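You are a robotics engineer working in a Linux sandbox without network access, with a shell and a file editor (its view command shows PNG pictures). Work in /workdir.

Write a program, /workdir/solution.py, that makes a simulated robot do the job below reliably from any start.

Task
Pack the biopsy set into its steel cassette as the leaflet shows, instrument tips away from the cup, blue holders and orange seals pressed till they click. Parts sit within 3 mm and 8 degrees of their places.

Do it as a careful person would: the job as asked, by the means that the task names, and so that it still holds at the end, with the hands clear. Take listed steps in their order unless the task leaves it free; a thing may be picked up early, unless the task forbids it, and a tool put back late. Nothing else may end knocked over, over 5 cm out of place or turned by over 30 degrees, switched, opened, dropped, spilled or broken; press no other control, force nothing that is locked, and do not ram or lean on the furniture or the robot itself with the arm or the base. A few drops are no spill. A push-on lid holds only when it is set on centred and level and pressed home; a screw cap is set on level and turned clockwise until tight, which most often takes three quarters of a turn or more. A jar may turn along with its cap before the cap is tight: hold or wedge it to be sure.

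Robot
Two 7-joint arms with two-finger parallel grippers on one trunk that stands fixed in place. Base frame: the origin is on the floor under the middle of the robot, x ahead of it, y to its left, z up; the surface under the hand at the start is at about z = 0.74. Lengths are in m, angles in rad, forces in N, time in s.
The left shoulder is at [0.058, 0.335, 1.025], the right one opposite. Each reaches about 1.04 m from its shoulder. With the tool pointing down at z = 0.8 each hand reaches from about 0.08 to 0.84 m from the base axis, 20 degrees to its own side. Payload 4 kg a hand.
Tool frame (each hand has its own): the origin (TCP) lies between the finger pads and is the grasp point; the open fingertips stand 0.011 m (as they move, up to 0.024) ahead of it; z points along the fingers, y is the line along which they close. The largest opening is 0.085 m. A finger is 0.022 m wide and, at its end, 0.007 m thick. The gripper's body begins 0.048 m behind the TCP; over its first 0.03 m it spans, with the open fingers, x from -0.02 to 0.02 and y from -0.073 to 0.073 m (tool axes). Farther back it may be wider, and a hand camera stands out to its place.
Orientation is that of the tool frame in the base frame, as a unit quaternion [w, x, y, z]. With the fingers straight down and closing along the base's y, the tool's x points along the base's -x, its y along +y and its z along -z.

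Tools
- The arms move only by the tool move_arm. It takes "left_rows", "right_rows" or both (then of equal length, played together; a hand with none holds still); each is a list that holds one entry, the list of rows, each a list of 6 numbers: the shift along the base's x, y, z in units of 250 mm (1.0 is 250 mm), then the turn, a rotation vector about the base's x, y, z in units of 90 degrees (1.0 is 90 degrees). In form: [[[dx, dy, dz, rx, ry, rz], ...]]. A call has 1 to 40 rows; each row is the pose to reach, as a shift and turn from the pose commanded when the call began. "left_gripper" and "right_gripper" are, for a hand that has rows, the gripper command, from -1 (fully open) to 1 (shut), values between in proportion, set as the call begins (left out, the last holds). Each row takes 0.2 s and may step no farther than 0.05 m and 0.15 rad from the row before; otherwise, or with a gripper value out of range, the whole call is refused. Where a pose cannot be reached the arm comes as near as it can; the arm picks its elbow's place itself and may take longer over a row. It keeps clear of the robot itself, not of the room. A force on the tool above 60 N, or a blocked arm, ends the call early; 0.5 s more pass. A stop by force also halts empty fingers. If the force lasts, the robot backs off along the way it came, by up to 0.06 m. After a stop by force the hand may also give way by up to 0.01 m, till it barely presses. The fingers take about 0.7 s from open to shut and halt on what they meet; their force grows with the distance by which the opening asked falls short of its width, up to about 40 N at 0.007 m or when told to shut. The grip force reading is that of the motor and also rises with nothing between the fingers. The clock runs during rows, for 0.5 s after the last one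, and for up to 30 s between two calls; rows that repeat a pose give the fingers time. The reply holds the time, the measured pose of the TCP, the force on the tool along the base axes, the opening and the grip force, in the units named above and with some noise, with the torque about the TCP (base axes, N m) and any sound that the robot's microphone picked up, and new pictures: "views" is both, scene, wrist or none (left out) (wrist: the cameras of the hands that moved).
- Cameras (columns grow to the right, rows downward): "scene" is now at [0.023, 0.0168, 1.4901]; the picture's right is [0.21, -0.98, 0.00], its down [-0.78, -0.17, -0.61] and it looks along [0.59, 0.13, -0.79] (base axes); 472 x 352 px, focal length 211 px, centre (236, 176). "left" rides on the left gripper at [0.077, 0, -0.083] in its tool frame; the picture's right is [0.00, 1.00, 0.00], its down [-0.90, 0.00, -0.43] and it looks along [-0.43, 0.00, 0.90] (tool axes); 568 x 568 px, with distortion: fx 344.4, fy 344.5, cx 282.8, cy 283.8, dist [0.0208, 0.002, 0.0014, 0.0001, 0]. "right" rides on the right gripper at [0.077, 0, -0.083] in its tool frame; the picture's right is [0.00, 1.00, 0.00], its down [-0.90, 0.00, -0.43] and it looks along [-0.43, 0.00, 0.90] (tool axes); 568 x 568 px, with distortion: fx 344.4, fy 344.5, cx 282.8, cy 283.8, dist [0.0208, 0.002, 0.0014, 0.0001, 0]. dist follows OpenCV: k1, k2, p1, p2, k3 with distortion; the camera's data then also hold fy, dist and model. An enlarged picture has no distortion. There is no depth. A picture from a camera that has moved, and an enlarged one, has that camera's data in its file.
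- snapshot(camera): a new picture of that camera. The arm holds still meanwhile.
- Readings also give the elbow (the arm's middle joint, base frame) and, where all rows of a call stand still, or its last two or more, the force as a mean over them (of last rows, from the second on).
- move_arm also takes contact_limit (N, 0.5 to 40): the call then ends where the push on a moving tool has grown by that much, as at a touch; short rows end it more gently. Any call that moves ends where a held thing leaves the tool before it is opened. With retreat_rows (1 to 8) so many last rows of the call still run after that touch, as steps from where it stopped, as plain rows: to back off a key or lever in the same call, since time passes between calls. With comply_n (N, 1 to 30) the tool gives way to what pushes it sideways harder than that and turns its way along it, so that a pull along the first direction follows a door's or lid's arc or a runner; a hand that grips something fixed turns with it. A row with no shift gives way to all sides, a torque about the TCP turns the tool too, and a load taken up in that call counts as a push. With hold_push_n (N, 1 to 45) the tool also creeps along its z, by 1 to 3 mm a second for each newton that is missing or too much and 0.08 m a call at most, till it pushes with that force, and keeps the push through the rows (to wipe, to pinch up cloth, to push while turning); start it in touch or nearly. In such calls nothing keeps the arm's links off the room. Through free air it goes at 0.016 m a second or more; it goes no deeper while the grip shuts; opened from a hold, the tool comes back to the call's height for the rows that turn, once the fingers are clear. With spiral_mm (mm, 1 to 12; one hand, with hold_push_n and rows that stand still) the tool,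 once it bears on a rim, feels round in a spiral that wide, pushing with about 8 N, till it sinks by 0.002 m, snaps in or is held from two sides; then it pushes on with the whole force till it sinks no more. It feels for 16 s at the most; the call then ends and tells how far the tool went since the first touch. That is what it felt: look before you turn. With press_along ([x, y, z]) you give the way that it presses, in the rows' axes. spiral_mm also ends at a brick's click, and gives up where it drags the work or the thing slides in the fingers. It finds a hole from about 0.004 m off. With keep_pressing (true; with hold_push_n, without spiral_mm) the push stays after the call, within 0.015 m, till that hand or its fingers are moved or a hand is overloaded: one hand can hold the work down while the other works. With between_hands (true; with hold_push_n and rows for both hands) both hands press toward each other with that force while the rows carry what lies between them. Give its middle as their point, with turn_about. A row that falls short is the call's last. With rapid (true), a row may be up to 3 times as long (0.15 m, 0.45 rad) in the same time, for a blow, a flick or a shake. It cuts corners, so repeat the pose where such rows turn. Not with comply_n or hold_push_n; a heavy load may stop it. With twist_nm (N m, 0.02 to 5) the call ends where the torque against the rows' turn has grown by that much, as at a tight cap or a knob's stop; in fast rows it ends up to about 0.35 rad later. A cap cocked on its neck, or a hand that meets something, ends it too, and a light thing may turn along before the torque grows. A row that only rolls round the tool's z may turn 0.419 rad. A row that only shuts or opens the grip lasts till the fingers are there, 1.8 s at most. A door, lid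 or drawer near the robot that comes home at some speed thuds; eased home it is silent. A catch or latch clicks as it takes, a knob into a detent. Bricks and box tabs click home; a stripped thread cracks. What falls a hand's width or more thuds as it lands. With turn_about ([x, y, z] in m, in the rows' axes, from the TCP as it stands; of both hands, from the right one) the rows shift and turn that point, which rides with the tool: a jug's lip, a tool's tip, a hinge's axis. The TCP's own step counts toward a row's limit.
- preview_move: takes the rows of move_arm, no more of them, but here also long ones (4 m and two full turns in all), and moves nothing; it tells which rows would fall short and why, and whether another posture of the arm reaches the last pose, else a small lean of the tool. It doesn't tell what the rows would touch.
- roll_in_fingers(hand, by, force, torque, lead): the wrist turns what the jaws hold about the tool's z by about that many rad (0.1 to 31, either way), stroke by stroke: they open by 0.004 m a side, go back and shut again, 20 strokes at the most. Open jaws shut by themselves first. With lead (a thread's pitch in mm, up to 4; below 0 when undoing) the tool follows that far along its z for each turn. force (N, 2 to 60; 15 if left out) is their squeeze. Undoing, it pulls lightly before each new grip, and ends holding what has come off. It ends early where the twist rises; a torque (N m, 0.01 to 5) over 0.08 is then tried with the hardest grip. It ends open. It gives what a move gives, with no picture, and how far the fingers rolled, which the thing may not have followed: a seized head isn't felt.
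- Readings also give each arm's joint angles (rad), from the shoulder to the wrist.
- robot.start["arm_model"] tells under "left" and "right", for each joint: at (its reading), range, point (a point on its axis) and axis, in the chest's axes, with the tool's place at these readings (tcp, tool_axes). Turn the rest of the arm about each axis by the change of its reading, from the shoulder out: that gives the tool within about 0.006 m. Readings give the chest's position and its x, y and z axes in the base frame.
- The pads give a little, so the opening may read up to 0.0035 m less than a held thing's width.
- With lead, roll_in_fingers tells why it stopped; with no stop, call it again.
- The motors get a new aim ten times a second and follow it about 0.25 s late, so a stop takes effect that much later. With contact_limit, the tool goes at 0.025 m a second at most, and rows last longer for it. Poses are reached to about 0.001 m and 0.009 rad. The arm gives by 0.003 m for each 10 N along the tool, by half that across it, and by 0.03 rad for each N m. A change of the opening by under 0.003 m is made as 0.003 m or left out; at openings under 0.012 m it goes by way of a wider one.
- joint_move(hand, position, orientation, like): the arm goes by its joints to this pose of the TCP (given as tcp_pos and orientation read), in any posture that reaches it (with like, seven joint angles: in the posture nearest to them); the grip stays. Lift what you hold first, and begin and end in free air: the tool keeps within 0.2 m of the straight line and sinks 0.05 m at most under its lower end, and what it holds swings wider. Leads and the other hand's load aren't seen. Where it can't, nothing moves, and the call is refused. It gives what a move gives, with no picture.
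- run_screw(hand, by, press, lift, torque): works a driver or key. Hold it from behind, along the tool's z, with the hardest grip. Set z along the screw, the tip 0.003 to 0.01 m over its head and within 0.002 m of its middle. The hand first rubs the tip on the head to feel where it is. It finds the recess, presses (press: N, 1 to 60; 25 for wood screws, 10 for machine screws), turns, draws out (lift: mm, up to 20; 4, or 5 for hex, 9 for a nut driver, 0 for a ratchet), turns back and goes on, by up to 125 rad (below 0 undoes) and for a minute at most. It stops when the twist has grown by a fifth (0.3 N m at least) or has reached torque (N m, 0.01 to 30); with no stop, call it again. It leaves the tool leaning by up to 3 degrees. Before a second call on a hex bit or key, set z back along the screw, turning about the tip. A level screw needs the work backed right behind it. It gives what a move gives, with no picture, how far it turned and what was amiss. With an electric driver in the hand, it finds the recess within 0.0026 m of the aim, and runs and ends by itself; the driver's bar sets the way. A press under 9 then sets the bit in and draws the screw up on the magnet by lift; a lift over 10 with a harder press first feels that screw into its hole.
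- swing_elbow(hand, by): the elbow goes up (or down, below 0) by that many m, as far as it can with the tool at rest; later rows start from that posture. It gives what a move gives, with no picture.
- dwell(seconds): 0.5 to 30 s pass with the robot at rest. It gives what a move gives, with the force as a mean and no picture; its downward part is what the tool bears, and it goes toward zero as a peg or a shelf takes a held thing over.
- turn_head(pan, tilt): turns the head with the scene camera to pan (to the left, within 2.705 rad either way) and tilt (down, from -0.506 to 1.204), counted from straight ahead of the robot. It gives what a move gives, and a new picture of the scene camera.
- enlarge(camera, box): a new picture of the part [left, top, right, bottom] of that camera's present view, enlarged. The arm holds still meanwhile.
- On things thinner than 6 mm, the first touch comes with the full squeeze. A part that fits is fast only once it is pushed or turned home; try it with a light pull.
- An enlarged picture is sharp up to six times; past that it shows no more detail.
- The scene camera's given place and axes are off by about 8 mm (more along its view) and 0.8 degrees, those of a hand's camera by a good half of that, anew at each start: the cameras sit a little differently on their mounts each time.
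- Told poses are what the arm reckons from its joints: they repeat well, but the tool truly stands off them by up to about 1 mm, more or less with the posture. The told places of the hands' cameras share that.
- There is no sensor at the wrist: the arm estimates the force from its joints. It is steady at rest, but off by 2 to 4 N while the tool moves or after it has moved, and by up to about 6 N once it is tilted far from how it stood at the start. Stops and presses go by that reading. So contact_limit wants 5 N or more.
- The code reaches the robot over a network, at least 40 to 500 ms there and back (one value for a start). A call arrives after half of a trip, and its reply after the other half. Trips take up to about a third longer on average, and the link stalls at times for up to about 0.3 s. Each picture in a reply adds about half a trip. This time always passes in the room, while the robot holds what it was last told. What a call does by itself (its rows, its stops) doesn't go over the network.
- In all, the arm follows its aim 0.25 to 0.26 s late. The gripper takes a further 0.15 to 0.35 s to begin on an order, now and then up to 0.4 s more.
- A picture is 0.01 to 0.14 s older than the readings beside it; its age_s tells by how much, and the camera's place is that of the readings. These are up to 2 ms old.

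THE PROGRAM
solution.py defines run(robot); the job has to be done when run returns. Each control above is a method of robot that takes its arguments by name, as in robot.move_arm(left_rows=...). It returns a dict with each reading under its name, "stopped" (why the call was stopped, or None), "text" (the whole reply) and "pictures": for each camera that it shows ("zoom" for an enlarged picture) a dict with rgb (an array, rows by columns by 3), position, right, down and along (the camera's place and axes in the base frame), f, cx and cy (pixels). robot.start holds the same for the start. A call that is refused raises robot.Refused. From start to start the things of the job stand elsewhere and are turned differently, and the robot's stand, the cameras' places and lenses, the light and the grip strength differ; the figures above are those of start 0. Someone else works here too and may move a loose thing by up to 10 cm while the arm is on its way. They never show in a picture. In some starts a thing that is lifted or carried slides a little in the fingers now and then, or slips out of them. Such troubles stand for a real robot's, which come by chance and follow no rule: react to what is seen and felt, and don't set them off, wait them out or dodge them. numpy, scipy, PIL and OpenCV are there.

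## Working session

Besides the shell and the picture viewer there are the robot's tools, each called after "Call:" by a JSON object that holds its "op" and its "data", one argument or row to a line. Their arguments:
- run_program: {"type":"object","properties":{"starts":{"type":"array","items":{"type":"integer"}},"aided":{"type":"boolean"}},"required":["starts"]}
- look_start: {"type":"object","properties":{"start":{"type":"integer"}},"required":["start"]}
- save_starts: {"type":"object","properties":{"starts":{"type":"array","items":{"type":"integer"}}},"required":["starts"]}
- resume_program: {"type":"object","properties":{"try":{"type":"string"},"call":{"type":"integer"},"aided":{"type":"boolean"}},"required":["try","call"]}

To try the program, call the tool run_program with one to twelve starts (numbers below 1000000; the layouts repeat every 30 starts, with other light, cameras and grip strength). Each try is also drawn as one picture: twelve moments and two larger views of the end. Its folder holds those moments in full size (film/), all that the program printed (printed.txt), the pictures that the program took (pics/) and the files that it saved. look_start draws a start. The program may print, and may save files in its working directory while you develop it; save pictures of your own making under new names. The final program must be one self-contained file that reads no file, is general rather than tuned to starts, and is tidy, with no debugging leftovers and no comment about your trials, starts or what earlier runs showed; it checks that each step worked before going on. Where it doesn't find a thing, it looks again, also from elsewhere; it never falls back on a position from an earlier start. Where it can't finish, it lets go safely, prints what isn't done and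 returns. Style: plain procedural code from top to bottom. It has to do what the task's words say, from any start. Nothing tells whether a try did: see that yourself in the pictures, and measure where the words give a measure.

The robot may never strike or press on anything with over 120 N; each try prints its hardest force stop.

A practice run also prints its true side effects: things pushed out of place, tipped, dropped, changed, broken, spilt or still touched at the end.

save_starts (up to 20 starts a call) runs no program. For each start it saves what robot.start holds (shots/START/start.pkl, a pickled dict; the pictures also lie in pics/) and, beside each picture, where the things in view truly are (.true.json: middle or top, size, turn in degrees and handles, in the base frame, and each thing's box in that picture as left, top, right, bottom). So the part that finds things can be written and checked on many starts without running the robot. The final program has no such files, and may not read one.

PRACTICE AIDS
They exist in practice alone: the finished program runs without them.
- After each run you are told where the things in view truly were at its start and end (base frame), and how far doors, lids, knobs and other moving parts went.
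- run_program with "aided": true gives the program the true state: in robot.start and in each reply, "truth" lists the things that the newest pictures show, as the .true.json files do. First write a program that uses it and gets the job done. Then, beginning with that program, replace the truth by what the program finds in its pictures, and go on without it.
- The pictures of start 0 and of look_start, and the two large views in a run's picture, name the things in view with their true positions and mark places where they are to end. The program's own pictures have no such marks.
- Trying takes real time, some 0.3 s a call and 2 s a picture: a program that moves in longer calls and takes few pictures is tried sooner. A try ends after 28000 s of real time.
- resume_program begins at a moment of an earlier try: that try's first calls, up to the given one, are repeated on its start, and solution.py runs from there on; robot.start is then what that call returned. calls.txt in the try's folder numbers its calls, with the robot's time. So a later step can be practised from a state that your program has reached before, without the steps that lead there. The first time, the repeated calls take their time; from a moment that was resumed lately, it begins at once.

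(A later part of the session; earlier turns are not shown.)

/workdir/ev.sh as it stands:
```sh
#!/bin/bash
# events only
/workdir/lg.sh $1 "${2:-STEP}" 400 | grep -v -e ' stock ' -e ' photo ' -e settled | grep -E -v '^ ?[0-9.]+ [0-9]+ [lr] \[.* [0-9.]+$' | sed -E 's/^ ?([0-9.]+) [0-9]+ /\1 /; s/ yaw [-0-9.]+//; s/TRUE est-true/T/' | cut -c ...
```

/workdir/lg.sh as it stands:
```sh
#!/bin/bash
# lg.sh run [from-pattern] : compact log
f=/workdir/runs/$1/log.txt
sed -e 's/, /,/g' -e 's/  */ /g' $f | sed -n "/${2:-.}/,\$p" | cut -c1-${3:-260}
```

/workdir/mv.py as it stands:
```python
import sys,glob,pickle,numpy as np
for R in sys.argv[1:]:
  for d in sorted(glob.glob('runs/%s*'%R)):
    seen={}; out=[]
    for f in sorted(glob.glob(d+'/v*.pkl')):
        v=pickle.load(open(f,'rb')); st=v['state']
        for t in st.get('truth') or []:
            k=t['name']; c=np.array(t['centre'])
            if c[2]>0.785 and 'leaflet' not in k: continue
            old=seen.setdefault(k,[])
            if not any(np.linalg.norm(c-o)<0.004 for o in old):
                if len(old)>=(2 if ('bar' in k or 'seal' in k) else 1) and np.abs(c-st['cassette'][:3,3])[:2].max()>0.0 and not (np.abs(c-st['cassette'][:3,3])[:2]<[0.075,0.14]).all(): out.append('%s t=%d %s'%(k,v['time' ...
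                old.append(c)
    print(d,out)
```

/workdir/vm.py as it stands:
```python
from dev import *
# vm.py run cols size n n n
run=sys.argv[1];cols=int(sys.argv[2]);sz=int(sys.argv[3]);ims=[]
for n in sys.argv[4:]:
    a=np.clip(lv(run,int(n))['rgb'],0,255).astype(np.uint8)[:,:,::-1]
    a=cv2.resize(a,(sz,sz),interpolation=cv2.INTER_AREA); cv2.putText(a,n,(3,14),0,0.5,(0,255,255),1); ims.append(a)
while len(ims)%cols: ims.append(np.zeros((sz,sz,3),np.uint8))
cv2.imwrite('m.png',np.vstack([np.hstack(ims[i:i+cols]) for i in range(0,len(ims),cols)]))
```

```bash
cd /workdir; python3 mv.py 020 | cut -c1-260; python3 sm.py 020 | cut -c1-210 | head -150
```

```text
runs/020_start32 []
runs/020_start33 ['black guide bush t=711 [0.676, -0.327, 0.746]', 'black guide bush t=732 [0.755, -0.372, 0.746]', 'black guide bush t=782 [0.664, -0.209, 0.783]', 'black guide bush t=799 [0.665, -0.21, 0.762]']
runs/020_start34 ['small steel cup t=920 [0.938, -0.283, 0.754]']
runs/020_start35 []
runs/020_start36 []
runs/020_start37 []
runs/020_start38 []
runs/020_start60 []
runs/020_start61 ['black guide bush t=677 [0.665, -0.23, 0.781]', 'black guide bush t=694 [0.664, -0.23, 0.762]']
runs/020_start62 []
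runs/020_start63 []
runs/020_start64 []
== runs/020_start32 The set is packed and sealed.
439.9 last look green tamper 0.44 0.38 [-0.2,0.1,-0.0] [0.0,0.0,-0.8] T [-0.8,0.9,-0.2] tilt 15 (est 90.0)
  tops: white 0.1>0.1; black 3.7>-0.2; pink 2.1>-0.6; seal -0.2>-1.4
  spirals:   cpu 89
== runs/020_start33 The set is packed and sealed.
708.2 r [686.5,-294.0,855.4] [0.1,-7.6,1.0] w 0.0 28.3 stopped in row 5 (right hand): the held thing left the tool; the commanded pose is now the measured one
708.2 TROUBLE black bush stopped on the way
708.2 LOST black bush
714.4 examine black bush 0.05/0 0.05/1 [689.9,-294.2,740.5] [-0.4,-0.1,0.0] T [13.9,32.9,9.1] tilt 90 (est 0.4)
722.8 plan black bush 6.81 83 | take right g18 1.9 | place right g18 1.8 | take right g12 0.0 | seat right g12 0.0
732.4 last look black bush 0.01 0.01 [-0.0,0.1,0.0] [-0.0,0.0,-0.0] T [-78.9,44.5,0.2] tilt 86 (est 86.0)
732.4 TROUBLE black bush it is no longer there
743.1 examine black bush 0.00/86 0.00/86 [687.8,-318.8,752.1] [101.5,33.8,-108.2] T [-78.7,44.3,7.1] tilt 86 (est 86.1)
751.8 plan black bush 7.06 83 | take right g18 2.1 | place right g18 1.8 | take right g12 0.0 | seat right g12 0.0
1063.1 in hand lid 0.41 [-0.8,0.2,0.3] [0.1,0.4,-0.1] T [-0.7,-0.5,-1.1] tilt 0 (est 0.4)
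1180.1 CHECK seal 0.96 [0.1,0.2,2.1] [-0.0,-0.2,-0.1] T [-0.5,-0.9,0.2] tilt 0 (est 0.2)
  tops: white -0.8>-0.8; black -0.6>-0.6; pink 3.1>0.3; seal 1.2>-0.0
  spirals: block[-1.3,-2.3,-3.6]  cpu 96
== runs/020_start34 The set is packed and sealed.
519.2 last look yellow obturator 0.43 0.79 [0.7,-0.5,-0.0] [0.0,-0.0,1.4] T [1.7,-0.3,0.2] tilt 15 (est 90.0)
920.8 last look cup 0.05 0.52 [0.0,-0.0,0.0] [0.0,0.0,0.0] T [-76.0,-7.8,0.6] tilt 0 (est 0.0)
920.8 TROUBLE cup it is no longer there
928.2 examine cup 0.04/0 0.04/0 [862.2,-291.1,747.6] [-0.0,0.0,-0.5] T [-75.8,-8.1,7.7] tilt 0 (est 0.0)
1099.5 CHECK seal 0.93 [0.1,-0.2,1.9] [-0.1,0.1,-0.2] T [0.1,-0.4,0.0] tilt 0 (est 0.2)
  tops: white 2.8>0.3; black -0.3>-0.3; pink -0.4>-0.4; seal 1.2>-0.0
  spirals:   cpu 85
== runs/020_start35 The set is packed and sealed.
890.8 examine cup 0.49/1 0.46/0 0.47/0 0.47/0 0.26/90 0.24/90 0.30/90 0.25/91 0.34/178 0.32/179 0.49/0 0.48/1 0.40/178 0.34/176 [554.3,-422.4,739.8] [-1.9,-0.3,-0.7] T [-0.8,1.1,-0.2] tilt 0 (est 1.9)
1039.9 CHECK seal 0.90 [0.2,0.2,2.1] [0.2,0.5,0.2] T [-0.8,0.5,0.4] tilt 0 (est 0.5)
  tops: white -1.0>-1.0; black -0.8>-0.8; pink -1.0>-1.0; seal 0.4>-0.2
  spirals:   cpu 85
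== runs/020_start36 Stopped, seal: out of reach
Not done: seal
441.7 examine green tamper 0.41/88 0.43/88 0.42/88 0.46/89 0.39/90 0.41/90 0.48/87 0.42/86 0.43/90 0.35/90 [458.8,71.0,765.5] [0.7,87.7,0.4] T [-1.7,0.9,0.8] tilt 15 (est 87.7)
630.2 examine white bush 0.08/87 0.07/87 [434.1,-239.7,755.0] [-27.9,84.0,29.0] T [-114.3,93.9,-6.3] tilt 0 (est 87.3)
640.5 examine white bush 0.22/93 0.20/92 0.28/88 0.24/86 [472.9,-168.0,753.6] [-3.5,88.2,3.1] T [-72.6,158.0,-8.0] tilt 0 (est 88.3)
651.4 examine white bush 0.26/87 0.28/85 0.24/78 0.21/78 [432.6,-169.0,759.1] [120.6,1.4,-131.5] T [-141.9,155.6,-1.6] tilt 0 (est 85.0)
661.4 examine white bush 0.07/80 0.04/81 0.26/83 0.27/83 0.26/83 0.27/83 [402.5,-169.1,759.8] [-1.8,83.5,1.2] T [-143.1,156.4,-0.6] tilt 0 (est 83.6)
672.3 examine white bush 0.28/85 0.25/84 [561.4,-228.1,756.3] [-65.9,65.6,71.5] T [1.3,111.3,-4.5] tilt 0 (est 85.2)
683.5 examine white bush 0.31/86 0.20/86 [506.6,-316.5,752.6] [121.9,4.2,-130.3] T [-67.9,7.7,-8.5] tilt 0 (est 86.2)
694.0 examine white bush 0.27/88 0.26/88 [432.0,-170.2,753.3] [126.1,0.2,-128.4] T [-142.5,154.7,-8.5] tilt 0 (est 89.0)
704.0 examine white bush 0.13/89 0.19/89 0.27/82 0.27/82 [402.3,-169.6,759.7] [-1.2,82.7,0.6] T [-143.3,155.7,-0.5] tilt 0 (est 82.7)
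715.1 examine white bush 0.28/89 0.27/88 0.25/79 0.22/78 [431.6,-27.8,753.5] [127.1,1.3,-127.5] T [-142.9,297.0,-8.5] tilt 0 (est 89.8)
725.1 examine white bush 0.04/89 0.05/89 [476.2,-46.2,761.4] [92.9,49.7,-93.4] T [-91.8,266.7,-0.6] tilt 0 (est 89.7)
736.4 examine white bush 0.10/92 0.10/92 0.26/87 0.34/85 [431.8,-169.6,760.3] [122.1,1.9,-131.5] T [-142.7,155.1,-0.6] tilt 0 (est 85.7)
745.9 examine white bush 0.23/85 0.21/84 [403.8,-170.3,754.0] [2.1,85.8,-2.6] T [-141.7,153.9,-7.0] tilt 0 (est 85.8)
764.0 examine white bush 0.22/3 0.17/5 0.27/92 0.25/93 0.33/89 0.25/88 0.32/88 0.24/87 [555.0,-302.0,755.8] [-66.4,70.4,67.0] T [-4.1,37.5,-6.1] tilt 0 (est 89.4)
774.3 examine white bush 0.33/88 0.30/89 [499.1,-308.5,755.0] [71.4,65.6,-73.3] T [-62.1,2.1,-6.5] tilt 0 (est 88.2)
784.3 examine white bush 0.40/90 0.37/89 0.27/87 0.24/87 0.26/85 0.22/84 [337.3,-374.7,748.0] [0.5,90.5,-0.6] T [-208.2,-49.9,-14.1] tilt 0 (est 90.5)
793.2 examine white bush 0.38/86 0.22/87 0.38/84 0.36/85 [351.4,-366.8,745.7] [-119.7,5.1,128.1] T [-223.0,-40.4,-15.3] tilt 0 (est 86.1)
797.5 TROUBLE white bush it is nowhere to be seen
868.0 examine white bush 0.30/86 0.39/86 0.37/3 0.24/1 0.39/87 0.36/88 [594.6,-88.5,759.5] [2.0,87.8,-1.8] T [49.1,235.9,-1.9] tilt 0 (est 87.8)
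879.6 examine white bush 0.07/86 0.06/86 [517.7,-162.6,753.8] [65.7,67.1,-68.7] T [-41.8,147.9,-7.3] tilt 0 (est 86.6)
890.9 examine white bush 0.30/86 0.25/86 0.19/2 0.16/3 0.30/89 0.29/89 0.30/89 0.29/89 [555.0,-301.9,755.0] [-66.4,70.4,67.8] T [-4.3,37.6,-6.8] tilt 0 (est 89.2)
901.1 examine white bush 0.30/88 0.32/88 [496.8,-310.0,760.7] [68.9,68.0,-70.5] T [-63.4,0.5,-1.0] tilt 0 (est 88.7)
911.0 examine white bush 0.06/88 0.06/88 [396.9,-218.9,753.5] [-25.4,85.6,26.0] T [-150.9,114.0,-8.1] tilt 0 (est 88.3)
922.0 examine white bush 0.14/86 0.18/85 0.28/91 0.21/90 [333.1,-374.0,746.6] [0.8,91.3,-1.1] T [-212.4,-49.3,-15.8] tilt 0 (est 91.3)
935.1 examine white bush 0.38/85 0.30/83 0.27/88 0.26/88 0.25/86 0.22/86 [337.1,-367.4,743.2] [1.2,85.8,-2.2] T [-208.4,-43.0,-17.7] tilt 0 (est 85.8)
944.0 examine white bush 0.19/85 0.21/85 0.38/84 0.35/83 0.38/84 0.35/83 [350.7,-374.1,743.3] [-119.7,5.1,131.7] T [-223.7,-48.1,-17.3] tilt 0 (est 84.6)
1029.5 examine white bush 0.22/3 0.19/1 0.30/1 0.25/1 [420.9,66.1,748.6] [1.7,-0.7,0.5] T [-139.3,390.6,1.2] tilt 0 (est 1.8)
1039.0 examine white bush 0.23/2 0.23/1 [421.2,97.9,755.2] [-0.7,-1.5,0.1] T [-139.1,423.1,7.7] tilt 0 (est 1.7)
1048.3 examine white bush 0.18/1 0.15/2 [369.3,108.7,746.5] [-1.7,-1.1,0.1] T [-190.9,434.1,-1.0] tilt 0 (est 2.0)
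1057.5 examine white bush 0.24/3 0.23/5 [420.1,131.7,747.8] [-3.3,-1.4,-0.3] T [-140.3,457.5,0.3] tilt 0 (est 3.6)
1066.8 examine white bush 0.23/1 0.20/3 0.29/86 0.20/86 0.29/85 0.22/85 0.23/84 0.24/85 [369.2,122.9,752.3] [-66.4,67.1,72.4] T [-190.9,462.4,-8.7] tilt 0 (est 86.2)
1075.9 examine white bush 0.23/85 0.17/85 [369.0,123.1,751.8] [-66.5,66.3,72.1] T [-191.2,462.6,-9.1] tilt 0 (est 85.9)
1075.9 TROUBLE white bush it is nowhere to be seen
1084.9 examine white bush 0.24/3 0.23/3 0.23/2 0.23/2 0.25/1 0.23/2 [419.9,183.5,748.0] [0.1,-1.4,0.4] T [-140.5,508.5,0.5] tilt 0 (est 1.4)
1094.3 examine white bush 0.19/2 0.17/2 0.27/85 0.22/85 [369.9,152.4,753.3] [68.4,64.5,-72.7] T [-190.8,462.9,-7.7] tilt 0 (est 85.9)
1103.0 examine white bush 0.11/84 0.10/85 0.24/1 0.22/2 [420.3,183.9,748.9] [-0.3,-1.5,0.5] T [-140.1,509.0,1.4] tilt 0 (est 1.6)
1112.3 examine white bush 0.26/0 0.22/1 0.26/2 0.22/2 0.26/1 0.21/2 [420.2,184.0,748.2] [0.3,-1.7,-0.4] T [-140.2,509.0,0.7] tilt 0 (est 1.8)
1121.4 examine white bush 0.23/3 0.18/3 0.25/0 0.23/2 0.26/1 0.23/2 [420.6,133.8,747.9] [0.0,-1.3,-0.2] T [-139.8,458.8,0.4] tilt 0 (est 1.3)
1130.4 examine white bush 0.24/3 0.18/3 0.27/2 0.23/2 0.24/4 0.23/4 0.25/1 0.23/2 [420.7,100.3,748.3] [0.6,-2.4,-0.2] T [-139.9,425.2,0.8] tilt 0 (est 2.4)
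1139.9 examine white bush 0.29/0 0.26/3 0.24/3 0.24/1 [420.4,67.7,748.3] [-0.5,0.1,0.0] T [-139.6,392.8,0.8] tilt 0 (est 0.5)
1156.8 examine white bush 0.19/1 0.18/4 0.24/4 0.23/2 [500.9,94.2,748.1] [0.9,4.0,0.5] T [-58.1,419.0,0.6] tilt 0 (est 4.1)
1166.1 examine white bush 0.06/84 0.07/84 [465.4,34.2,758.6] [119.9,3.1,-131.4] T [-109.1,358.4,-2.1] tilt 0 (est 84.8)
1175.7 examine white bush 0.19/2 0.19/2 0.29/1 0.28/2 0.29/3 0.23/2 [420.8,96.7,749.0] [-3.6,-1.4,0.0] T [-139.6,422.6,1.5] tilt 0 (est 3.9)
1185.2 examine white bush 0.20/1 0.23/1 [420.7,131.5,755.2] [-0.8,-1.2,-0.1] T [-139.6,456.7,7.7] tilt 0 (est 1.5)
1194.8 examine white bush 0.15/92 0.14/92 0.29/86 0.18/85 0.27/85 0.17/86 [368.9,123.2,752.2] [-67.3,66.3,71.0] T [-191.2,462.7,-8.9] tilt 0 (est 86.6)
1204.3 examine white bush 0.28/88 0.17/89 0.27/85 0.23/86 [369.1,135.3,754.6] [69.1,68.0,-70.7] T [-191.1,445.8,-7.1] tilt 0 (est 88.8)
1213.1 examine white bush 0.11/84 0.07/84 0.23/5 0.18/5 [416.4,125.3,748.2] [-0.4,5.8,-0.1] T [-142.1,450.4,0.6] tilt 0 (est 5.8)
1222.3 examine white bush 0.21/3 0.19/3 0.24/1 0.23/2 0.23/3 0.23/4 0.29/1 0.26/1 [420.5,65.4,747.9] [-1.0,-0.6,0.3] T [-139.6,390.7,0.4] tilt 0 (est 1.1)
1232.3 examine white bush 0.24/2 0.22/3 0.24/1 0.22/3 0.22/3 0.19/3 [420.4,99.0,748.3] [-0.5,-1.8,-0.0] T [-140.0,424.1,0.8] tilt 0 (est 1.8)
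1238.6 TROUBLE white bush it is nowhere to be seen
1247.9 examine white bush 0.29/2 0.21/2 0.27/4 0.27/1 0.29/1 0.26/2 [417.8,63.2,745.4] [-0.9,2.0,-0.4] T [-141.7,388.5,-2.1] tilt 0 (est 2.2)
1264.9 examine white bush 0.21/1 0.20/3 0.31/1 0.27/1 0.24/3 0.23/2 [504.7,65.4,748.2] [-0.1,-2.0,-0.1] T [-55.8,390.5,0.7] tilt 0 (est 2.0)
1274.8 examine white bush 0.10/87 0.08/88 [466.8,36.2,752.1] [121.9,5.0,-128.1] T [-107.6,360.0,-9.2] tilt 0 (est 87.2)
1284.4 examine white bush 0.20/2 0.16/3 0.21/0 0.19/0 0.23/2 0.24/2 0.29/0 0.28/3 [420.3,65.7,747.1] [0.4,0.1,0.0] T [-139.6,390.6,-0.4] tilt 0 (est 0.4)
1293.8 examine white bush 0.24/2 0.21/2 0.26/1 0.25/1 [420.2,133.7,748.0] [0.9,-1.5,-0.1] T [-140.2,458.5,0.5] tilt 0 (est 1.8)
1302.5 examine white bush 0.21/2 0.21/3 [370.9,136.0,754.8] [-1.5,-2.6,-0.6] T [-189.7,461.4,7.3] tilt 0 (est 3.0)
1312.3 examine white bush 0.25/3 0.21/2 0.26/2 0.23/1 0.23/3 0.23/4 [420.5,167.9,747.8] [1.5,-2.3,0.0] T [-140.1,492.5,0.3] tilt 0 (est 2.7)
1321.5 examine white bush 0.22/3 0.21/3 0.22/1 0.22/2 0.23/2 0.21/3 0.29/1 0.25/2 [420.6,65.3,748.0] [-0.8,-1.6,0.3] T [-139.8,390.5,0.5] tilt 0 (est 1.7)
1331.5 examine white bush 0.25/2 0.24/1 0.24/1 0.25/2 [421.2,99.5,754.1] [-0.4,-2.0,0.1] T [-139.3,424.6,6.6] tilt 0 (est 2.1)
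1347.0 examine white bush 0.19/3 0.21/3 [418.3,119.3,754.5] [3.5,1.0,-0.1] T [-141.4,443.4,7.0] tilt 0 (est 3.6)
1361.7 examine white bush 0.22/4 0.23/5 [418.4,153.7,754.3] [4.7,1.7,0.2] T [-141.2,477.5,6.8] tilt 0 (est 5.0)
1434.6 examine white bush 0.28/86 0.37/86 0.36/3 0.30/2 0.39/91 0.34/88 [594.3,-88.5,759.2] [1.0,91.6,-0.0] T [48.9,236.4,-3.2] tilt 0 (est 91.6)
1445.7 examine white bush 0.10/86 0.11/86 0.20/82 0.16/82 [520.5,-172.0,752.0] [118.4,-0.0,-135.4] T [-53.9,153.0,-8.1] tilt 0 (est 82.4)
1463.9 examine white bush 0.30/88 0.19/88 0.37/88 0.34/87 0.31/91 0.32/92 0.32/87 0.28/86 [482.7,-308.7,756.0] [65.4,70.3,-68.4] T [-76.5,1.8,-5.6] tilt 0 (est 88.5)
1473.8 examine white bush 0.39/87 0.28/83 [337.2,-367.4,745.2] [2.2,87.2,-2.3] T [-208.4,-43.1,-16.1] tilt 0 (est 87.2)
1478.9 TROUBLE white bush it is nowhere to be seen
1487.5 examine white bush 0.33/84 0.27/82 0.29/84 0.24/85 0.25/85 0.24/85 [337.6,-369.3,743.2] [2.9,84.3,-3.0] T [-208.0,-45.2,-17.4] tilt 0 (est 84.3)
1501.7 examine white bush 0.33/83 0.32/86 [483.8,-336.8,753.1] [-64.5,64.9,71.7] T [-76.1,2.7,-7.4] tilt 0 (est 83.9)
1512.2 examine white bush 0.27/88 0.24/87 0.23/79 0.20/79 0.27/87 0.18/86 [431.9,-170.3,753.3] [125.8,0.5,-128.5] T [-142.6,154.6,-8.4] tilt 0 (est 88.8)
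1529.7 examine white bush 0.16/86 0.15/87 [536.1,-174.6,754.7] [71.3,64.1,-74.9] T [-25.4,136.0,-6.6] tilt 0 (est 86.9)
1540.2 examine white bush 0.31/89 0.27/89 0.30/87 0.22/87 0.30/88 0.22/87 0.20/0 0.21/1 0.26/90 0.28/90 0.21/0 0.20/1 0.27/90 0.28/90 [554.8,-301.7,755.8] [-66.5,70.6,67.3] T [-4.4,37.8,-6.1] tilt 0 (est 89.6)
1550.5 examine white bush 0.21/86 0.24/85 0.33/88 0.31/87 [474.6,-332.8,754.2] [-3.6,88.0,4.0] T [-70.9,-6.6,-7.3] tilt 0 (est 88.0)
1559.8 examine white bush 0.35/88 0.31/87 [475.1,-332.7,755.6] [-3.4,88.5,3.6] T [-70.5,-6.6,-6.0] tilt 0 (est 88.6)
1575.7 examine white bush 0.32/88 0.39/88 0.31/91 0.31/91 0.33/87 0.25/87 [483.3,-309.3,759.4] [68.3,67.6,-69.4] T [-76.6,1.2,-2.1] tilt 0 (est 88.4)
1591.9 examine white bush 0.29/88 0.31/86 [499.4,-338.3,761.6] [-68.0,66.5,72.0] T [-61.0,1.2,0.4] tilt 0 (est 87.0)
1670.0 examine white bush 0.25/84 0.30/83 [350.9,-375.0,748.4] [-117.5,6.1,131.0] T [-223.4,-48.6,-12.0] tilt 0 (est 83.8)
1678.5 examine white bush 0.17/85 0.16/87 [351.3,-266.7,743.2] [-122.2,1.3,131.1] T [-223.2,58.5,-17.8] tilt 0 (est 86.0)
1686.6 examine white bush 0.21/86 0.21/86 0.39/92 0.39/92 [336.8,-368.8,746.7] [-0.1,92.3,0.2] T [-208.7,-43.7,-15.9] tilt 0 (est 92.3)
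1701.9 examine white bush 0.21/1 0.13/1 0.26/81 0.30/82 [483.2,-311.0,759.0] [62.9,64.1,-72.7] T [-76.6,-0.4,-1.1] tilt 0 (est 82.2)
2098.2 plan seal 3.77 20 | take left g6 2.2 | seat left g6 1.6
2108.0 l [331.7,-199.8,852.4] [14.3,-38.2,3.4] w 0.0257 0.1 left hand out of reach,approached as far as the arm can: row 26 (row 26: the arm would meet the other arm; short by 0.027 m and 0.052 rad)
2108.0 short of the way,going by joints
2109.2 TROUBLE seal it found no way there; nothing moved
2172.4 plan seal 4.88 35 | take left g17 3.2 | seat left g17 1.7
2184.3 l [329.1,-324.7,824.6] [50.5,2.3,-167.7] w 0.0257 0.1 left hand out of reach,approached as far as the arm can: row 10 (row 10: the arm would meet the other arm; short by 0.016 m and 0.07 rad)
2184.3 short of the way,going by joints
2186.0 l [329.5,-324.4,824.2] [50.4,2.1,-167.6] w 0.0257 0.2 left hand out of reach,approached as far as the arm can: row 1 (row 1: the arm would meet the other arm; short by 0.035 m and 0.0 rad)
2186.0 TROUBLE seal out of reach
2203.5 plan seal 4.29 30 | take left g17 2.6 | seat left g17 1.7
2215.7 l [328.8,-329.3,824.3] [51.0,0.4,-167.6] w 0.0257 0.0 left hand out of reach,approached as far as the arm can: row 10 (row 10: the arm would meet the other arm; short by 0.012 m and 0.052 rad)
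2215.7 short of the way,going by joints
2218.0 l [328.1,-329.6,853.3] [51.0,0.4,-167.6] w 0.0257 0.1 left hand out of reach,approached as far as the arm can: row 1 (row 1: the arm would meet the other arm; short by 0.004 m and 0.0 rad)
2218.0 TROUBLE seal out of reach
2235.7 plan seal 4.23 30 | take left g17 2.5 | seat left g17 1.7
2247.7 l [328.7,-343.2,820.0] [50.3,-0.5,-170.6] w 0.0257 0.0 left hand out of reach,approached as far as the arm can: row 13 (row 13: the arm would meet the other arm; short by 0.013 m and 0.052 rad)
2247.7 short of the way,going by joints
2248.6 l [328.7,-342.8,821.0] [50.3,-0.5,-170.6] w 0.0257 0.0 left hand out of reach,approached as far as the arm can: row 1 (row 1: the arm would meet the other arm; short by 0.034 m and 0.0 rad)
2248.6 TROUBLE seal out of reach
2266.2 plan seal 4.72 34 | take left g17 3.0 | seat left g17 1.7
2277.7 l [328.5,-330.6,822.8] [50.4,1.8,-168.5] w 0.0257 0.1 left hand out of reach,approached as far as the arm can: row 10 (row 10: the arm would meet the other arm; short by 0.011 m and 0.052 rad)
2277.7 short of the way,going by joints
2278.6 l [328.9,-330.3,824.2] [50.3,1.6,-168.4] w 0.0257 0.1 left hand out of reach,approached as far as the arm can: row 1 (row 1: the arm would meet the other arm; short by 0.034 m and 0.0 rad)
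2278.6 TROUBLE seal out of reach
2295.9 plan seal 4.26 30 | take left g17 2.5 | seat left g17 1.7
2307.3 l [327.4,-337.1,821.2] [50.5,-0.4,-169.1] w 0.0257 0.1 left hand out of reach,approached as far as the arm can: row 10 (row 10: the arm would meet the other arm; short by 0.005 m and 0.017 rad)
2307.3 short of the way,going by joints
2308.2 l [327.5,-336.8,825.6] [50.3,-0.7,-169.0] w 0.0257 0.0 left hand out of reach,approached as far as the arm can: row 1 (row 1: the arm would meet the other arm; short by 0.031 m and 0.0 rad)
2308.2 TROUBLE seal out of reach
  tops: white 0.8>-0.6; black -0.2>-0.2; pink 2.5>-0.6
  spirals:   cpu 378
== runs/020_start37 The set is packed and sealed.
  tops: white -0.2>-0.2; black -0.1>-0.1; pink -0.6>-0.6
  spirals: block[0.0,-0.5,-3.8] bar[-2.6,-4.1,-5.1]  cpu 90
== runs/020_start38 The set is packed and sealed.
470.8 last look purple gauge 0.34 0.51 [0.6,-0.1,-0.0] [-0.0,-0.0,0.2] T [0.2,0.5,0.2] tilt 15 (est 90.0)
521.2 examine green tamper 0.45/88 0.43/86 0.46/88 0.43/86 0.39/91 0.29/90 0.48/88 0.44/88 0.42/90 0.38/90 [557.9,171.2,766.4] [-1.1,88.6,-1.2] T [-2.6,1.2,1.6] tilt 15 (est 88.6)
537.9 last look green tamper 0.35 0.46 [0.8,-0.2,-0.0] [0.0,-0.0,-0.2] T [-1.3,1.2,0.2] tilt 15 (est 90.0)
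```

```bash
cd /workdir && python3 sm.py 020_start38 020_start6 | cut -c1-200 | awk '!/examine white/' | head -70
```

```text
== runs/020_start38 The set is packed and sealed.
470.8 last look purple gauge 0.34 0.51 [0.6,-0.1,-0.0] [-0.0,-0.0,0.2] T [0.2,0.5,0.2] tilt 15 (est 90.0)
521.2 examine green tamper 0.45/88 0.43/86 0.46/88 0.43/86 0.39/91 0.29/90 0.48/88 0.44/88 0.42/90 0.38/90 [557.9,171.2,766.4] [-1.1,88.6,-1.2] T [-2.6,1.2,1.6] tilt 15 (est 88.6)
537.9 last look green tamper 0.35 0.46 [0.8,-0.2,-0.0] [0.0,-0.0,-0.2] T [-1.3,1.2,0.2] tilt 15 (est 90.0)
668.5 last look red probe 0.60 0.61 [-0.9,-1.8,-0.1] [-0.0,-0.0,0.4] T [-1.1,-1.5,2.3] tilt 15 (est 88.7)
994.8 examine cup 0.43/1 0.37/3 0.44/1 0.36/2 0.29/89 0.26/89 0.32/178 0.23/179 0.46/1 0.40/1 0.37/178 0.27/176 [708.6,-387.0,739.8] [1.3,-0.3,-1.8] T [-0.4,0.6,-0.2] tilt 0 (est 1.3)
1050.9 CHECK purple gauge 0.50 [-0.3,-1.4,6.5] [0.0,-0.0,-0.2] T [-0.7,0.1,7.2] tilt 15 (est 90.0)
1059.6 examine purple gauge 0.48/89 0.38/90 0.48/90 0.40/90 0.34/88 0.40/90 [761.2,35.9,774.3] [-69.5,68.7,69.2] T [0.2,-0.6,5.3] tilt 15 (est 89.8)
1059.6 plan purple gauge 13.01 550 | take left g8 11.0 | seat left g8 2.0
1069.5 last look purple gauge 0.47 0.58 [-0.3,-0.4,0.0] [-0.0,-0.0,0.0] T [-0.1,-1.0,5.3] tilt 15 (est 89.8)
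1084.5 in hand purple gauge 0.40 [-0.7,0.4,1.3] [-0.0,1.7,0.0] T [-1.6,-1.5,4.1] tilt 29 (est 91.9)
  tops: bar -0.2>-0.9; bar -0.8>-0.8; white 1.4>-1.1; black -1.4>-1.4; pink 2.1>-0.8
  spirals: gauge[-4.6,1.8,-1.3]  cpu 91
== runs/020_start60 The set is packed and sealed.
672.9 last look red probe 0.41 0.72 [-0.1,1.2,-0.0] [-0.0,0.0,-0.6] T [-0.3,-0.2,0.3] tilt 15 (est 90.0)
  tops: block -0.3>-0.5; bar 0.0>-0.9; white -1.0>-1.0; black -0.3>-0.3; pink -0.5>-0.5
  spirals:   cpu 89
== runs/020_start61 The set is packed and sealed.
655.1 plan black bush 6.77 73 | take right g18 1.8 | place right g18 1.8 | take right g12 0.1 | seat right g12 0.0
  tops: white -0.0>-0.0; black 3.5>-0.1; pink -0.2>-0.2
  spirals:   cpu 90
== runs/020_start62 The set is packed and sealed.
  tops: white -2.0>-2.0; black -2.0>-2.0; pink -1.6>-1.6
  spirals: bar[-1.9,-3.0,-3.9]  cpu 87
== runs/020_start63 Stopped, bar: no grip reaches it
Not done: bar, bar, purple gauge, green tamper, yellow obturator, red probe, white bush, black bush, pink bush, vial, cup, lid, seal, seal
367.6 CHECK bar 0.20 [0.4,0.2,-0.4] [-0.4,-0.3,0.0] T [1.3,2.9,-2.6] tilt 20 (est 0.5)
367.6 TROUBLE bar it is not in its place
384.3 examine bar 0.31/4 0.34/3 0.38/2 0.37/3 0.32/97 0.34/98 0.33/84 0.47/83 [664.4,86.2,765.6] [83.2,1.7,-0.1] T [0.7,0.8,1.0] tilt 20 (est 83.2)
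407.6 TROUBLE bar the fingers missed it
416.5 TROUBLE bar no grip reaches it
428.7 TROUBLE bar no grip reaches it
443.1 TROUBLE bar no grip reaches it
457.4 TROUBLE bar no grip reaches it
471.5 TROUBLE bar no grip reaches it
485.8 TROUBLE bar no grip reaches it
500.2 TROUBLE bar no grip reaches it
514.7 TROUBLE bar no grip reaches it
  tops: block -0.1>-1.4
  spirals: bar[-1.6,-3.3,-3.9]  cpu 90
== runs/020_start64 The set is packed and sealed.
170.8 r [738.5,-204.7,812.6] [0.2,-16.1,0.1] w 0.0 29.9 stopped in row 4 (right hand): the held thing left the tool; the commanded pose is now the measured one
174.1 LOST block
174.1 TROUBLE block it slipped out of the fingers
180.7 examine block 0.13/2 0.09/1 [690.2,-35.7,752.0] [0.5,2.1,0.5] T [-54.5,168.3,4.5] tilt 0 (est 2.1)
  tops: bar -0.7>-1.6; white 0.2>0.2; black -1.4>-1.4; pink 1.9>-1.2
  spirals:   cpu 118
```

```bash
cd /workdir && ./ev.sh 020_start63 "STEP bar" 230 | head -50
```

```text
246.9 STEP bar
261.5 examine bar 0.87/89 0.86/89 0.32/5 0.41/4 0.87/89 0.84/89 0.40/94 0.30/95 [400.8,152.2,745.8] [64.9,-75.4,-75.6] T [0.4,-0.1,-0.2] tilt 90 (est 89.9)
261.5 plan bar 4.43 35 | take left g37 1.2 [382,106,766,7,6,-98] | meeting left g37 0.1 [542,24,903,-31,0,27] | take right g7 0.1 [510,-30,898,62,1,19] | seat right g7 0.0 [659,78,788,0,-16,0]
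269.8 last look bar 0.91 0.97 [-0.1,0.1,-0.1] [-0.1,-0.0,0.0] T [0.2,-0.2,0.2] tilt 90 (est 90.0)
289.2 in hand bar 0.73 [-0.4,-0.6,0.3] [-0.2,-0.1,0.1] T [-0.2,0.3,0.2] tilt 59 (est 59.6)
295.9 last look bar 0.87 0.72 [0.1,0.1,-0.2] [-0.1,-0.1,-0.2] T [-0.1,0.4,0.0] tilt 59 (est 59.5)
317.9 in hand bar 0.79 [0.1,0.5,-0.0] [0.1,-0.1,0.2] T [0.4,-0.4,-0.6] tilt 0 (est 0.2)
320.0 cassette 62 60 [-0.12,-0.01,-0.13,0.05]
327.4 r [659.1,79.2,792.0] [-0.3,-16.4,0.3] err [0.9,0.6,5.9] F [0.2,1.5,-1.4] w 0.0118 41.0 stopped in row 4 (right hand): the force on the tool changed by as much as was asked; the commanded pose now lies on the row's line,as fa
327.4 short 4.5
348.9 r [657.6,76.3,788.2] [1.4,-17.1,1.1] err [-1.7,-3.1,-3.7] F [-1.4,8.8,7.9] w 0.0118 40.4 the right tool went since the first touch: [-0.0016,-0.0033,-0.0039]
354.8 INSERTED bar 0.4 clicks 0
367.6 cassette 72 72 [-0.09,-1.02,0.17,0.47]
367.6 cassette 68 68 [0.01,-0.3,-0.21,-0.01]
367.6 CHECK bar 0.20 [0.4,0.2,-0.4] [-0.4,-0.3,0.0] T [1.3,2.9,-2.6] tilt 20 (est 0.5)
367.6 TROUBLE bar it is not in its place
384.3 examine bar 0.31/4 0.34/3 0.38/2 0.37/3 0.32/97 0.34/98 0.33/84 0.47/83 [664.4,86.2,765.6] [83.2,1.7,-0.1] T [0.7,0.8,1.0] tilt 20 (est 83.2)
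384.3 plan bar 3.47 7 | take left g71 0.0 [620,76,786,-7,1,1] | meeting left g71 0.0 [461,22,902,-29,8,-29] | take right g7 0.4 [490,-30,898,-2,-84,139] | seat right g7 0.0 [658,77,788,0,-16,0]
393.0 last look bar 0.54 0.38 [0.1,-0.3,-0.0] [0.0,-0.0,-0.0] T [0.7,0.5,1.0] tilt 20 (est 83.2)
407.6 TROUBLE bar the fingers missed it
416.5 examine bar 0.44/96 0.75/91 0.20/4 0.16/2 0.76/91 0.75/91 0.22/89 0.37/89 0.28/7 0.12/6 0.76/90 0.75/91 0.23/89 0.32/90 [646.0,299.0,752.5] [62.5,76.7,68.2] T [0.4,-0.9,-0.7] tilt 91 (est 91.1)
416.5 TROUBLE bar no grip reaches it
428.7 examine bar 0.82/91 0.38/94 0.82/91 0.82/91 0.25/89 0.41/89 0.82/91 0.83/91 0.25/90 0.41/89 [646.0,299.4,752.7] [62.5,77.0,67.7] T [0.4,-0.5,-0.6] tilt 91 (est 91.4)
428.7 TROUBLE bar no grip reaches it
443.1 examine bar 0.82/91 0.45/93 0.82/91 0.83/91 0.25/88 0.37/89 0.82/91 0.83/91 0.25/90 0.40/89 [645.9,299.6,752.8] [62.6,77.0,68.0] T [0.4,-0.3,-0.5] tilt 91 (est 91.4)
443.1 TROUBLE bar no grip reaches it
457.4 examine bar 0.80/91 0.45/92 0.31/9 0.16/12 0.79/91 0.79/91 0.25/88 0.36/89 0.79/91 0.80/91 0.25/90 0.40/89 [646.0,299.4,752.9] [62.6,77.1,67.9] T [0.4,-0.5,-0.4] tilt 91 (est 91.5)
457.4 TROUBLE bar no grip reaches it
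471.5 examine bar 0.87/91 0.39/93 0.29/8 0.19/12 0.87/91 0.87/91 0.25/88 0.42/89 0.87/90 0.87/91 0.26/90 0.42/89 [645.8,299.4,752.6] [62.4,76.8,68.1] T [0.3,-0.5,-0.6] tilt 91 (est 91.1)
471.5 TROUBLE bar no grip reaches it
485.8 examine bar 0.85/91 0.49/94 0.27/7 0.13/10 0.85/91 0.84/91 0.26/89 0.40/89 0.85/91 0.85/91 0.26/90 0.40/89 [645.9,299.5,753.4] [62.8,77.3,67.5] T [0.4,-0.5,0.0] tilt 91 (est 91.8)
485.8 TROUBLE bar no grip reaches it
500.2 examine bar 0.85/91 0.39/94 0.30/8 0.18/12 0.85/91 0.85/91 0.26/89 0.40/89 0.85/91 0.85/91 0.26/90 0.41/89 [645.6,299.3,753.1] [62.6,77.1,67.8] T [0.1,-0.6,-0.2] tilt 91 (est 91.4)
500.2 TROUBLE bar no grip reaches it
514.7 examine bar 0.85/91 0.44/95 0.30/7 0.11/6 0.85/91 0.85/91 0.26/88 0.40/89 0.85/91 0.85/91 0.26/90 0.40/89 [645.8,299.5,753.2] [62.7,77.2,67.7] T [0.2,-0.4,-0.1] tilt 91 (est 91.6)
514.7 TROUBLE bar no grip reaches it
```

```bash
cd /workdir && ./lg.sh 020_start63 "." 200 | awk '$1>317 && $1<368' | sed -E 's/stopped in row.*/STOP/' ; echo; ./lg.sh 020_start62 "." 200 | grep -B9 -A7 "first touch" | sed -E 's/stopped in row.*/STOP/'; echo;  ./lg.sh 020_start37 "." 200 | grep -B7 -A5 "first touch" | sed -E 's/stopped in row.*/STOP/'
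```

```text
 317.9 38 photo 34 right
 317.9 38 in hand bar 0.79 [0.1,0.5,-0.0] [0.1,-0.1,0.2] TRUE est-true [0.4,-0.4,-0.6] yaw 90.0 tilt 0 (est 0.2)
 320.0 38 photo 35 right
 320.0 38 cassette 62 60 [-0.12,-0.01,-0.13,0.05]
 322.8 38 r [659.6,78.8,794.8] [-0.1,-16.4,-0.1] err [0.8,0.3,0.3] F [-0.6,0.4,-2.0] w 0.0118 41.0
 324.2 38 r [658.8,78.1,794.5] [-0.3,-16.4,0.3] err [0.6,-0.3,0.2] F [-0.6,1.4,-2.5] w 0.0118 41.4
 325.7 38 r [658.8,78.2,794.6] [-0.3,-16.4,0.3] err [0.6,-0.4,0.4] F [-0.7,1.6,-2.3] w 0.0118 40.5
 327.4 38 r [659.1,79.2,792.0] [-0.3,-16.4,0.3] err [0.9,0.6,5.9] F [0.2,1.5,-1.4] w 0.0118 41.0 STOP
 327.4 38 short 4.5
 328.9 38 r [659.3,79.4,792.0] [-0.2,-16.6,0.2] err [0.8,0.7,4.0] F [1.3,1.4,2.2] w 0.0118 40.2
 330.3 38 r [659.3,79.4,791.9] [-0.0,-16.7,0.3] err [1.7,1.5,7.9] F [0.7,0.9,6.1] w 0.0118 40.6
 331.4 38 r [658.9,79.3,791.9] [-0.0,-16.8,0.2] err [-0.4,-0.1,0.0] F [-1.0,1.5,-0.2] w 0.0118 40.7
 348.9 39 r [657.6,76.3,788.2] [1.4,-17.1,1.1] err [-1.7,-3.1,-3.7] F [-1.4,8.8,7.9] w 0.0118 40.4 the right tool went since the first touch: [-0.0016,-0.0033,-0.0039]
 350.4 39 r [657.7,76.2,788.1] [1.4,-17.2,1.3] err [-0.9,-3.5,0.2] F [-1.9,7.8,12.1] w 0.0126 40.6
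 351.8 39 r [657.7,76.2,788.1] [1.6,-17.4,1.3] err [0.3,-3.4,4.2] F [-2.5,6.4,16.9] w 0.0126 41.2
 353.3 39 r [657.7,76.2,787.9] [1.6,-17.7,1.3] err [1.6,-3.2,8.0] F [-1.2,6.3,20.7] w 0.0126 40.9
 354.8 39 r [657.8,76.1,787.9] [1.6,-17.8,1.4] err [2.8,-3.1,12.0] F [-1.5,5.2,25.3] w 0.0126 40.7
 354.8 39 INSERTED bar 0.4 clicks 0
 356.1 39 r [657.7,75.1,787.9] [3.5,-18.7,2.0] err [-0.1,-1.0,-0.5] F [0.5,13.4,9.6] w 0.0126 40.9
 358.2 39 r [657.6,75.2,788.1] [3.5,-18.7,2.2] err [-0.2,-0.9,-0.3] F [-1.8,3.1,-1.3] w 0.0159 0.1
 359.9 39 r [655.8,62.8,819.6] [3.9,-18.8,3.8] err [-1.8,-12.4,-13.5] F [-0.3,2.3,-3.3] w 0.0159 0.0
 361.8 39 r [658.0,-8.0,877.3] [4.5,-17.7,28.1] err [-0.3,-0.1,0.6] F [-1.2,2.2,-1.8] w 0.0847 0.0
 363.4 39 photo 36 right
 366.0 39 r [557.5,90.3,877.2] [6.0,-17.1,39.8] err [-0.1,0.5,0.5] F [-2.5,2.8,-1.7] w 0.0847 0.1
 367.6 39 photo 37 right
 367.6 39 cassette 72 72 [-0.09,-1.02,0.17,0.47]
 367.6 39 cassette 68 68 [0.01,-0.3,-0.21,-0.01]
 367.6 39 CHECK bar 0.20 [0.4,0.2,-0.4] [-0.4,-0.3,0.0] TRUE est-true [1.3,2.9,-2.6] yaw 91.0 tilt 20 (est 0.5)
 367.6 39 TROUBLE bar it is not in its place

 276.3 44 r [654.9,127.6,793.9] [-0.6,-23.7,-0.0] err [0.2,-0.5,-0.7] F [0.4,-0.7,-1.3] w 0.012 41.3
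 277.6 44 r [654.9,127.7,793.9] [-0.6,-23.7,-0.0] err [0.3,-0.7,-1.2] F [0.4,-0.7,-1.3] w 0.012 41.9
 278.8 44 r [654.8,128.1,794.2] [-0.7,-23.1,-0.0] err [0.4,-0.6,-1.3] F [-0.6,-0.3,-0.7] w 0.012 41.4
 280.1 44 r [654.5,128.4,794.7] [-0.1,-23.5,-0.1] err [0.1,-0.3,-1.0] F [-0.3,-0.5,-0.2] w 0.012 41.3
 281.4 44 r [654.5,128.8,791.5] [-0.1,-23.5,-0.1] err [0.1,0.1,3.8] F [-0.9,-0.1,0.4] w 0.012 41.1 STOP
 281.4 44 short 3.9
 282.6 44 r [654.4,128.7,791.5] [0.1,-23.5,-0.2] err [0.6,0.4,4.0] F [-1.4,-0.8,5.8] w 0.012 42.1
 283.9 44 r [654.4,128.8,791.4] [0.3,-23.8,-0.2] err [1.7,1.2,7.9] F [-1.8,0.3,7.6] w 0.012 42.0
 284.7 44 r [654.2,128.8,791.5] [0.1,-23.8,-0.2] err [-0.2,0.0,0.1] F [-1.2,0.1,0.1] w 0.012 42.3
 298.4 44 r [652.6,125.5,787.9] [1.7,-25.9,1.3] err [-1.8,-3.3,-3.5] F [-0.1,-0.1,0.1] w 0.0124 41.7 the right tool went since the first touch: [-0.0019,-0.003,-0.0039] STOP
 299.7 44 r [652.7,125.6,787.8] [1.8,-25.8,1.3] err [0.7,0.6,3.9] F [-1.5,-0.7,4.8] w 0.012 42.1
 300.9 44 r [652.7,125.6,787.8] [2.0,-25.8,1.2] err [1.9,1.4,7.9] F [0.2,-0.7,8.5] w 0.012 42.2
 302.2 44 r [652.6,125.6,787.7] [2.2,-26.0,1.3] err [2.8,2.2,11.8] F [0.4,-0.5,12.3] w 0.012 41.6
 303.4 44 r [652.5,125.6,787.5] [2.3,-26.1,1.3] err [3.6,3.0,15.6] F [-1.3,-1.1,16.9] w 0.012 42.1
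 304.7 44 r [652.4,125.6,787.4] [2.5,-26.4,1.2] err [4.5,3.9,19.5] F [-0.3,-0.9,20.3] w 0.012 41.9
 306.1 44 r [652.5,125.5,787.3] [2.7,-26.6,1.2] err [5.5,4.6,23.4] F [-1.7,-1.2,24.7] w 0.012 41.4
 307.4 44 r [652.3,126.1,785.8] [2.7,-27.1,1.3] err [6.4,6.1,25.9] F [-0.5,-0.6,26.8] w 0.0124 41.4 heard: snap

 181.8 41 r [684.9,14.0,792.6] [-0.0,-16.0,-0.1] err [-0.3,-0.8,-0.7] F [-1.4,-0.8,-1.1] w 0.0239 37.9
 183.0 41 r [685.6,14.9,793.4] [0.1,-16.0,0.5] err [0.2,-0.2,-0.2] F [-1.5,-1.0,-1.7] w 0.0239 37.9
 184.5 41 r [685.6,15.4,790.3] [0.1,-16.0,0.5] err [0.2,0.3,4.9] F [-1.9,-1.0,-0.8] w 0.0239 37.5 STOP
 184.5 41 short 4.1
 185.7 41 r [685.8,15.6,790.3] [0.2,-16.1,0.5] err [0.9,0.6,4.0] F [-0.8,-1.3,2.7] w 0.0239 37.9
 186.8 41 r [685.9,15.7,790.2] [0.5,-16.2,0.5] err [2.2,1.4,7.9] F [-3.6,-1.2,9.4] w 0.0239 37.7
 187.6 41 r [685.8,15.9,790.2] [0.5,-16.3,0.5] err [-0.1,0.2,0.0] F [-1.5,-0.4,-1.4] w 0.0239 37.6
 202.0 41 r [686.2,15.7,786.5] [-0.7,-16.3,0.2] err [0.3,0.0,-3.7] F [-1.0,-3.3,-1.2] w 0.0239 37.8 the right tool went since the first touch: [0.0,-0.0005,-0.0038] STOP
 203.2 41 r [686.0,15.8,786.3] [-0.6,-16.6,0.1] err [0.4,0.7,3.8] F [-1.6,-3.8,3.0] w 0.0239 38.1
 204.3 41 r [685.9,15.7,786.3] [-0.3,-16.8,0.1] err [1.3,1.5,7.8] F [-1.8,-3.3,7.0] w 0.0239 38.0
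 205.5 41 r [685.9,15.6,786.2] [-0.3,-17.0,0.1] err [2.4,2.3,11.7] F [-2.5,-3.2,11.3] w 0.0239 37.4
 206.7 41 r [685.8,15.6,786.1] [-0.1,-17.2,0.2] err [3.3,3.1,15.6] F [-3.5,-4.0,15.9] w 0.0239 38.0
 207.8 41 r [685.7,15.5,785.9] [-0.1,-17.5,0.2] err [4.4,3.9,19.4] F [-3.9,-3.7,20.5] w 0.0239 37.6
--
 336.0 49 r [706.2,95.9,794.9] [0.2,-23.8,0.5] err [0.1,0.6,-0.7] F [-1.5,-1.8,-0.4] w 0.012 38.1
 337.5 49 r [706.2,96.4,792.3] [0.2,-23.9,0.5] err [0.1,1.1,4.3] F [-2.2,-1.7,0.8] w 0.012 37.8 STOP
 337.5 49 short 4.0
 338.6 49 r [706.5,96.7,792.3] [0.3,-24.0,0.3] err [1.0,0.7,4.0] F [-0.3,-1.2,2.6] w 0.012 37.5
 339.8 49 r [706.6,97.0,792.3] [0.6,-24.2,0.3] err [2.2,1.8,8.0] F [-0.8,-1.6,6.5] w 0.012 37.8
 341.0 49 r [706.5,96.8,792.2] [0.8,-24.4,0.5] err [3.3,2.5,11.9] F [-2.4,-2.0,10.1] w 0.012 37.9
 341.7 49 r [706.4,96.5,792.2] [1.0,-24.4,0.5] err [-0.1,-0.3,0.0] F [-1.6,-1.7,-0.1] w 0.012 37.8
 357.7 49 r [704.4,92.7,787.0] [1.8,-24.8,-0.0] err [-2.1,-4.1,-5.2] F [-1.1,-1.1,1.2] w 0.012 37.4 the right tool went since the first touch: [-0.0026,-0.0041,-0.0051] heard: snap STOP
 357.7 49 INSERTED bar -1.3 clicks 1
 358.5 49 r [704.4,92.7,787.0] [1.8,-24.8,-0.0] err [0.0,0.0,-0.5] F [-0.4,-0.6,0.3] w 0.012 37.8
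 359.6 49 r [704.3,92.6,786.9] [1.8,-24.8,-0.0] err [-0.1,-0.1,-0.6] F [-1.0,-1.2,0.2] w 0.016 0.0
 361.0 49 r [704.2,92.4,831.9] [1.8,-24.8,-0.0] err [-0.1,-0.2,-0.0] F [-2.6,-0.5,0.2] w 0.016 0.0
 361.0 49 STEP purple gauge
```

```bash
cd /workdir && grep -h "first touch" runs/020*/log.txt runs/019*/log.txt | sed -E 's/.*first touch: //' | cut -c1-260; cat plan3.py; grep -E "photo|plan seal|examine seal" runs/020_start36/log.txt | tail -32 | head -14 | cut -c1-220; grep -m1 stock runs/020_start36/log.txt
```

```text
[-0.0013, -0.0023, -0.0036] stopped in row 1 (right hand): it sank and bears again, or is held from two sides; the commanded pose is now the measured one
[0.0, -0.0005, -0.0038] stopped in row 1 (right hand): it sank and bears again, or is held from two sides; the commanded pose is now the measured one
[-0.0026, -0.0041, -0.0051] heard: snap stopped in row 1 (right hand): it sank and bears again, or is held from two sides; the commanded pose is now the measured one
[-0.0046, 0.0018, -0.0013] stops so far: 2
[-0.0019, -0.003, -0.0039] stopped in row 1 (right hand): it sank and bears again, or is held from two sides; the commanded pose is now the measured one
[-0.0016, -0.0033, -0.0039]
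[-0.0015, -0.0013, -0.0036] stopped in row 1 (right hand): it sank and bears again, or is held from two sides; the commanded pose is now the measured one
[-0.0002, -0.0008, -0.0019]
from dev import *
R,n,name=sys.argv[1],int(sys.argv[2]),sys.argv[3]
v=lv(R,n); state.update(v['state'])
print('leaflet',brief(inverse(state['board'])@state['leaflet']))
for part in [p for p in state['loose'] if p['name']==name]:
    print(brief(part['pose']), brief(inverse(state['board'])@part['pose']), 'tilt',angle_between(part['pose'][:3,2],Z))
    things=surroundings(but=part); out=[]
    for gi,g in enumerate(GRIPS[KIND[name]]):
        for si,t in enumerate(symmetries(name)):
            tool=part['pose']@t@g['pose']; st=min(strain(h,tool) for h in HANDS)
            if st<np.inf and tool[2,2]<-0.3:
                pts=apply(tool,gripper_points(g['width']+OPEN_TO_TAKE))
                w=min((gaps(pts,obstacles([th])).min(),th[0]) for th in things)
                out.append((-round(float(w[0])/MM,1),w[1],gi,si,round(float(st),1)))
    print(len(out),sorted(out)[:8])
    try: plan(name,state['cassette']@[s for s in STEPS if s[0]==name][-1][1],part)
    except Trouble as e: print(e)
2084.9   370     photo 310 left
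2094.5   370     photo 311 right
2098.2   371     photo 312 right
2098.2   371 examine seal 0.54/91 0.55/94 0.45/2 0.52/7 0.55/91 0.55/94 0.78/87 0.58/84 [351.1, -371.4, 747.9] [-121.9, 5.0, 127.7] TRUE est-true [0.7, 0.3, -0.7] yaw -94.0 tilt 87 (est 87.3)
2098.2   371 plan seal 3.77 20 | take left g6 2.2 [325, -369, 766, -2, -49, -4] | seat left g6 1.6 [624, 45, 818, -20, 34, 58]
2119.9   371     photo 313 right
2123.6   372     photo 314 right
2123.6   372 examine seal 0.91/0 0.91/0 0.91/0 0.91/0 0.37/90 0.32/89 0.54/179 0.32/179 0.90/0 0.92/0 0.36/91 0.31/90 0.29/91 0.28/90 0.54/179 0.32/179 [588.7, -468.1, 739.4] [-0.1, -0.1, 3.4] TRUE est-true [0.7, 1.0, -0
2123.6   373 plan seal 0.09 4 | take right g12 0.0 [585, -467, 769, -1, -8, -12] | seat right g12 0.0 [614, 29, 819, 2, -8, 30]
2128.3   373     photo 315 right
2145.1   373     photo 316 right
2146.8   373     photo 317 right
2168.7   373     photo 318 right
2172.4   373     photo 319 right
 126.5    32 stock block 0.94 [646, -354, 754]; vial 0.94 [717, -220, 764]; seal 0.91 [588, -469, 748]; bar 0.91 [431, 287, 745]; bar 0.83 [662, 104, 753]; yellow obturator 0.79 [461, 173, 763]; pink bush 0.78 [669, -458, 761]; black bush 0.78 [560, -365, 769]; seal 0.75 [343, -370, 749]; lid 0.71 [452, -100, 769]; red probe 0.68 [459, 106, 763]; cup 0.66 [444, -498, 753]; purple gauge 0.64 [459, 140, 764]; green tamper 0.59 [459, 71, 765]; white bush 0.52 [565, -296, 756]
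```

```bash
cd /workdir && grep -E "photo" runs/020_start36/log.txt | head -22 | awk '{printf "%s:%s ",$4,$5}'; python3 vm.py 020_start36 4 400 18 19 20 21
```

```text
1:left 2:left 3:left 4:left 5:left 6:left 7:left 8:left 9:left 10:left 11:left 12:right 13:right 14:right 15:right 16:right 17:right 18:right 19:right 20:right 21:right 22:right 
```

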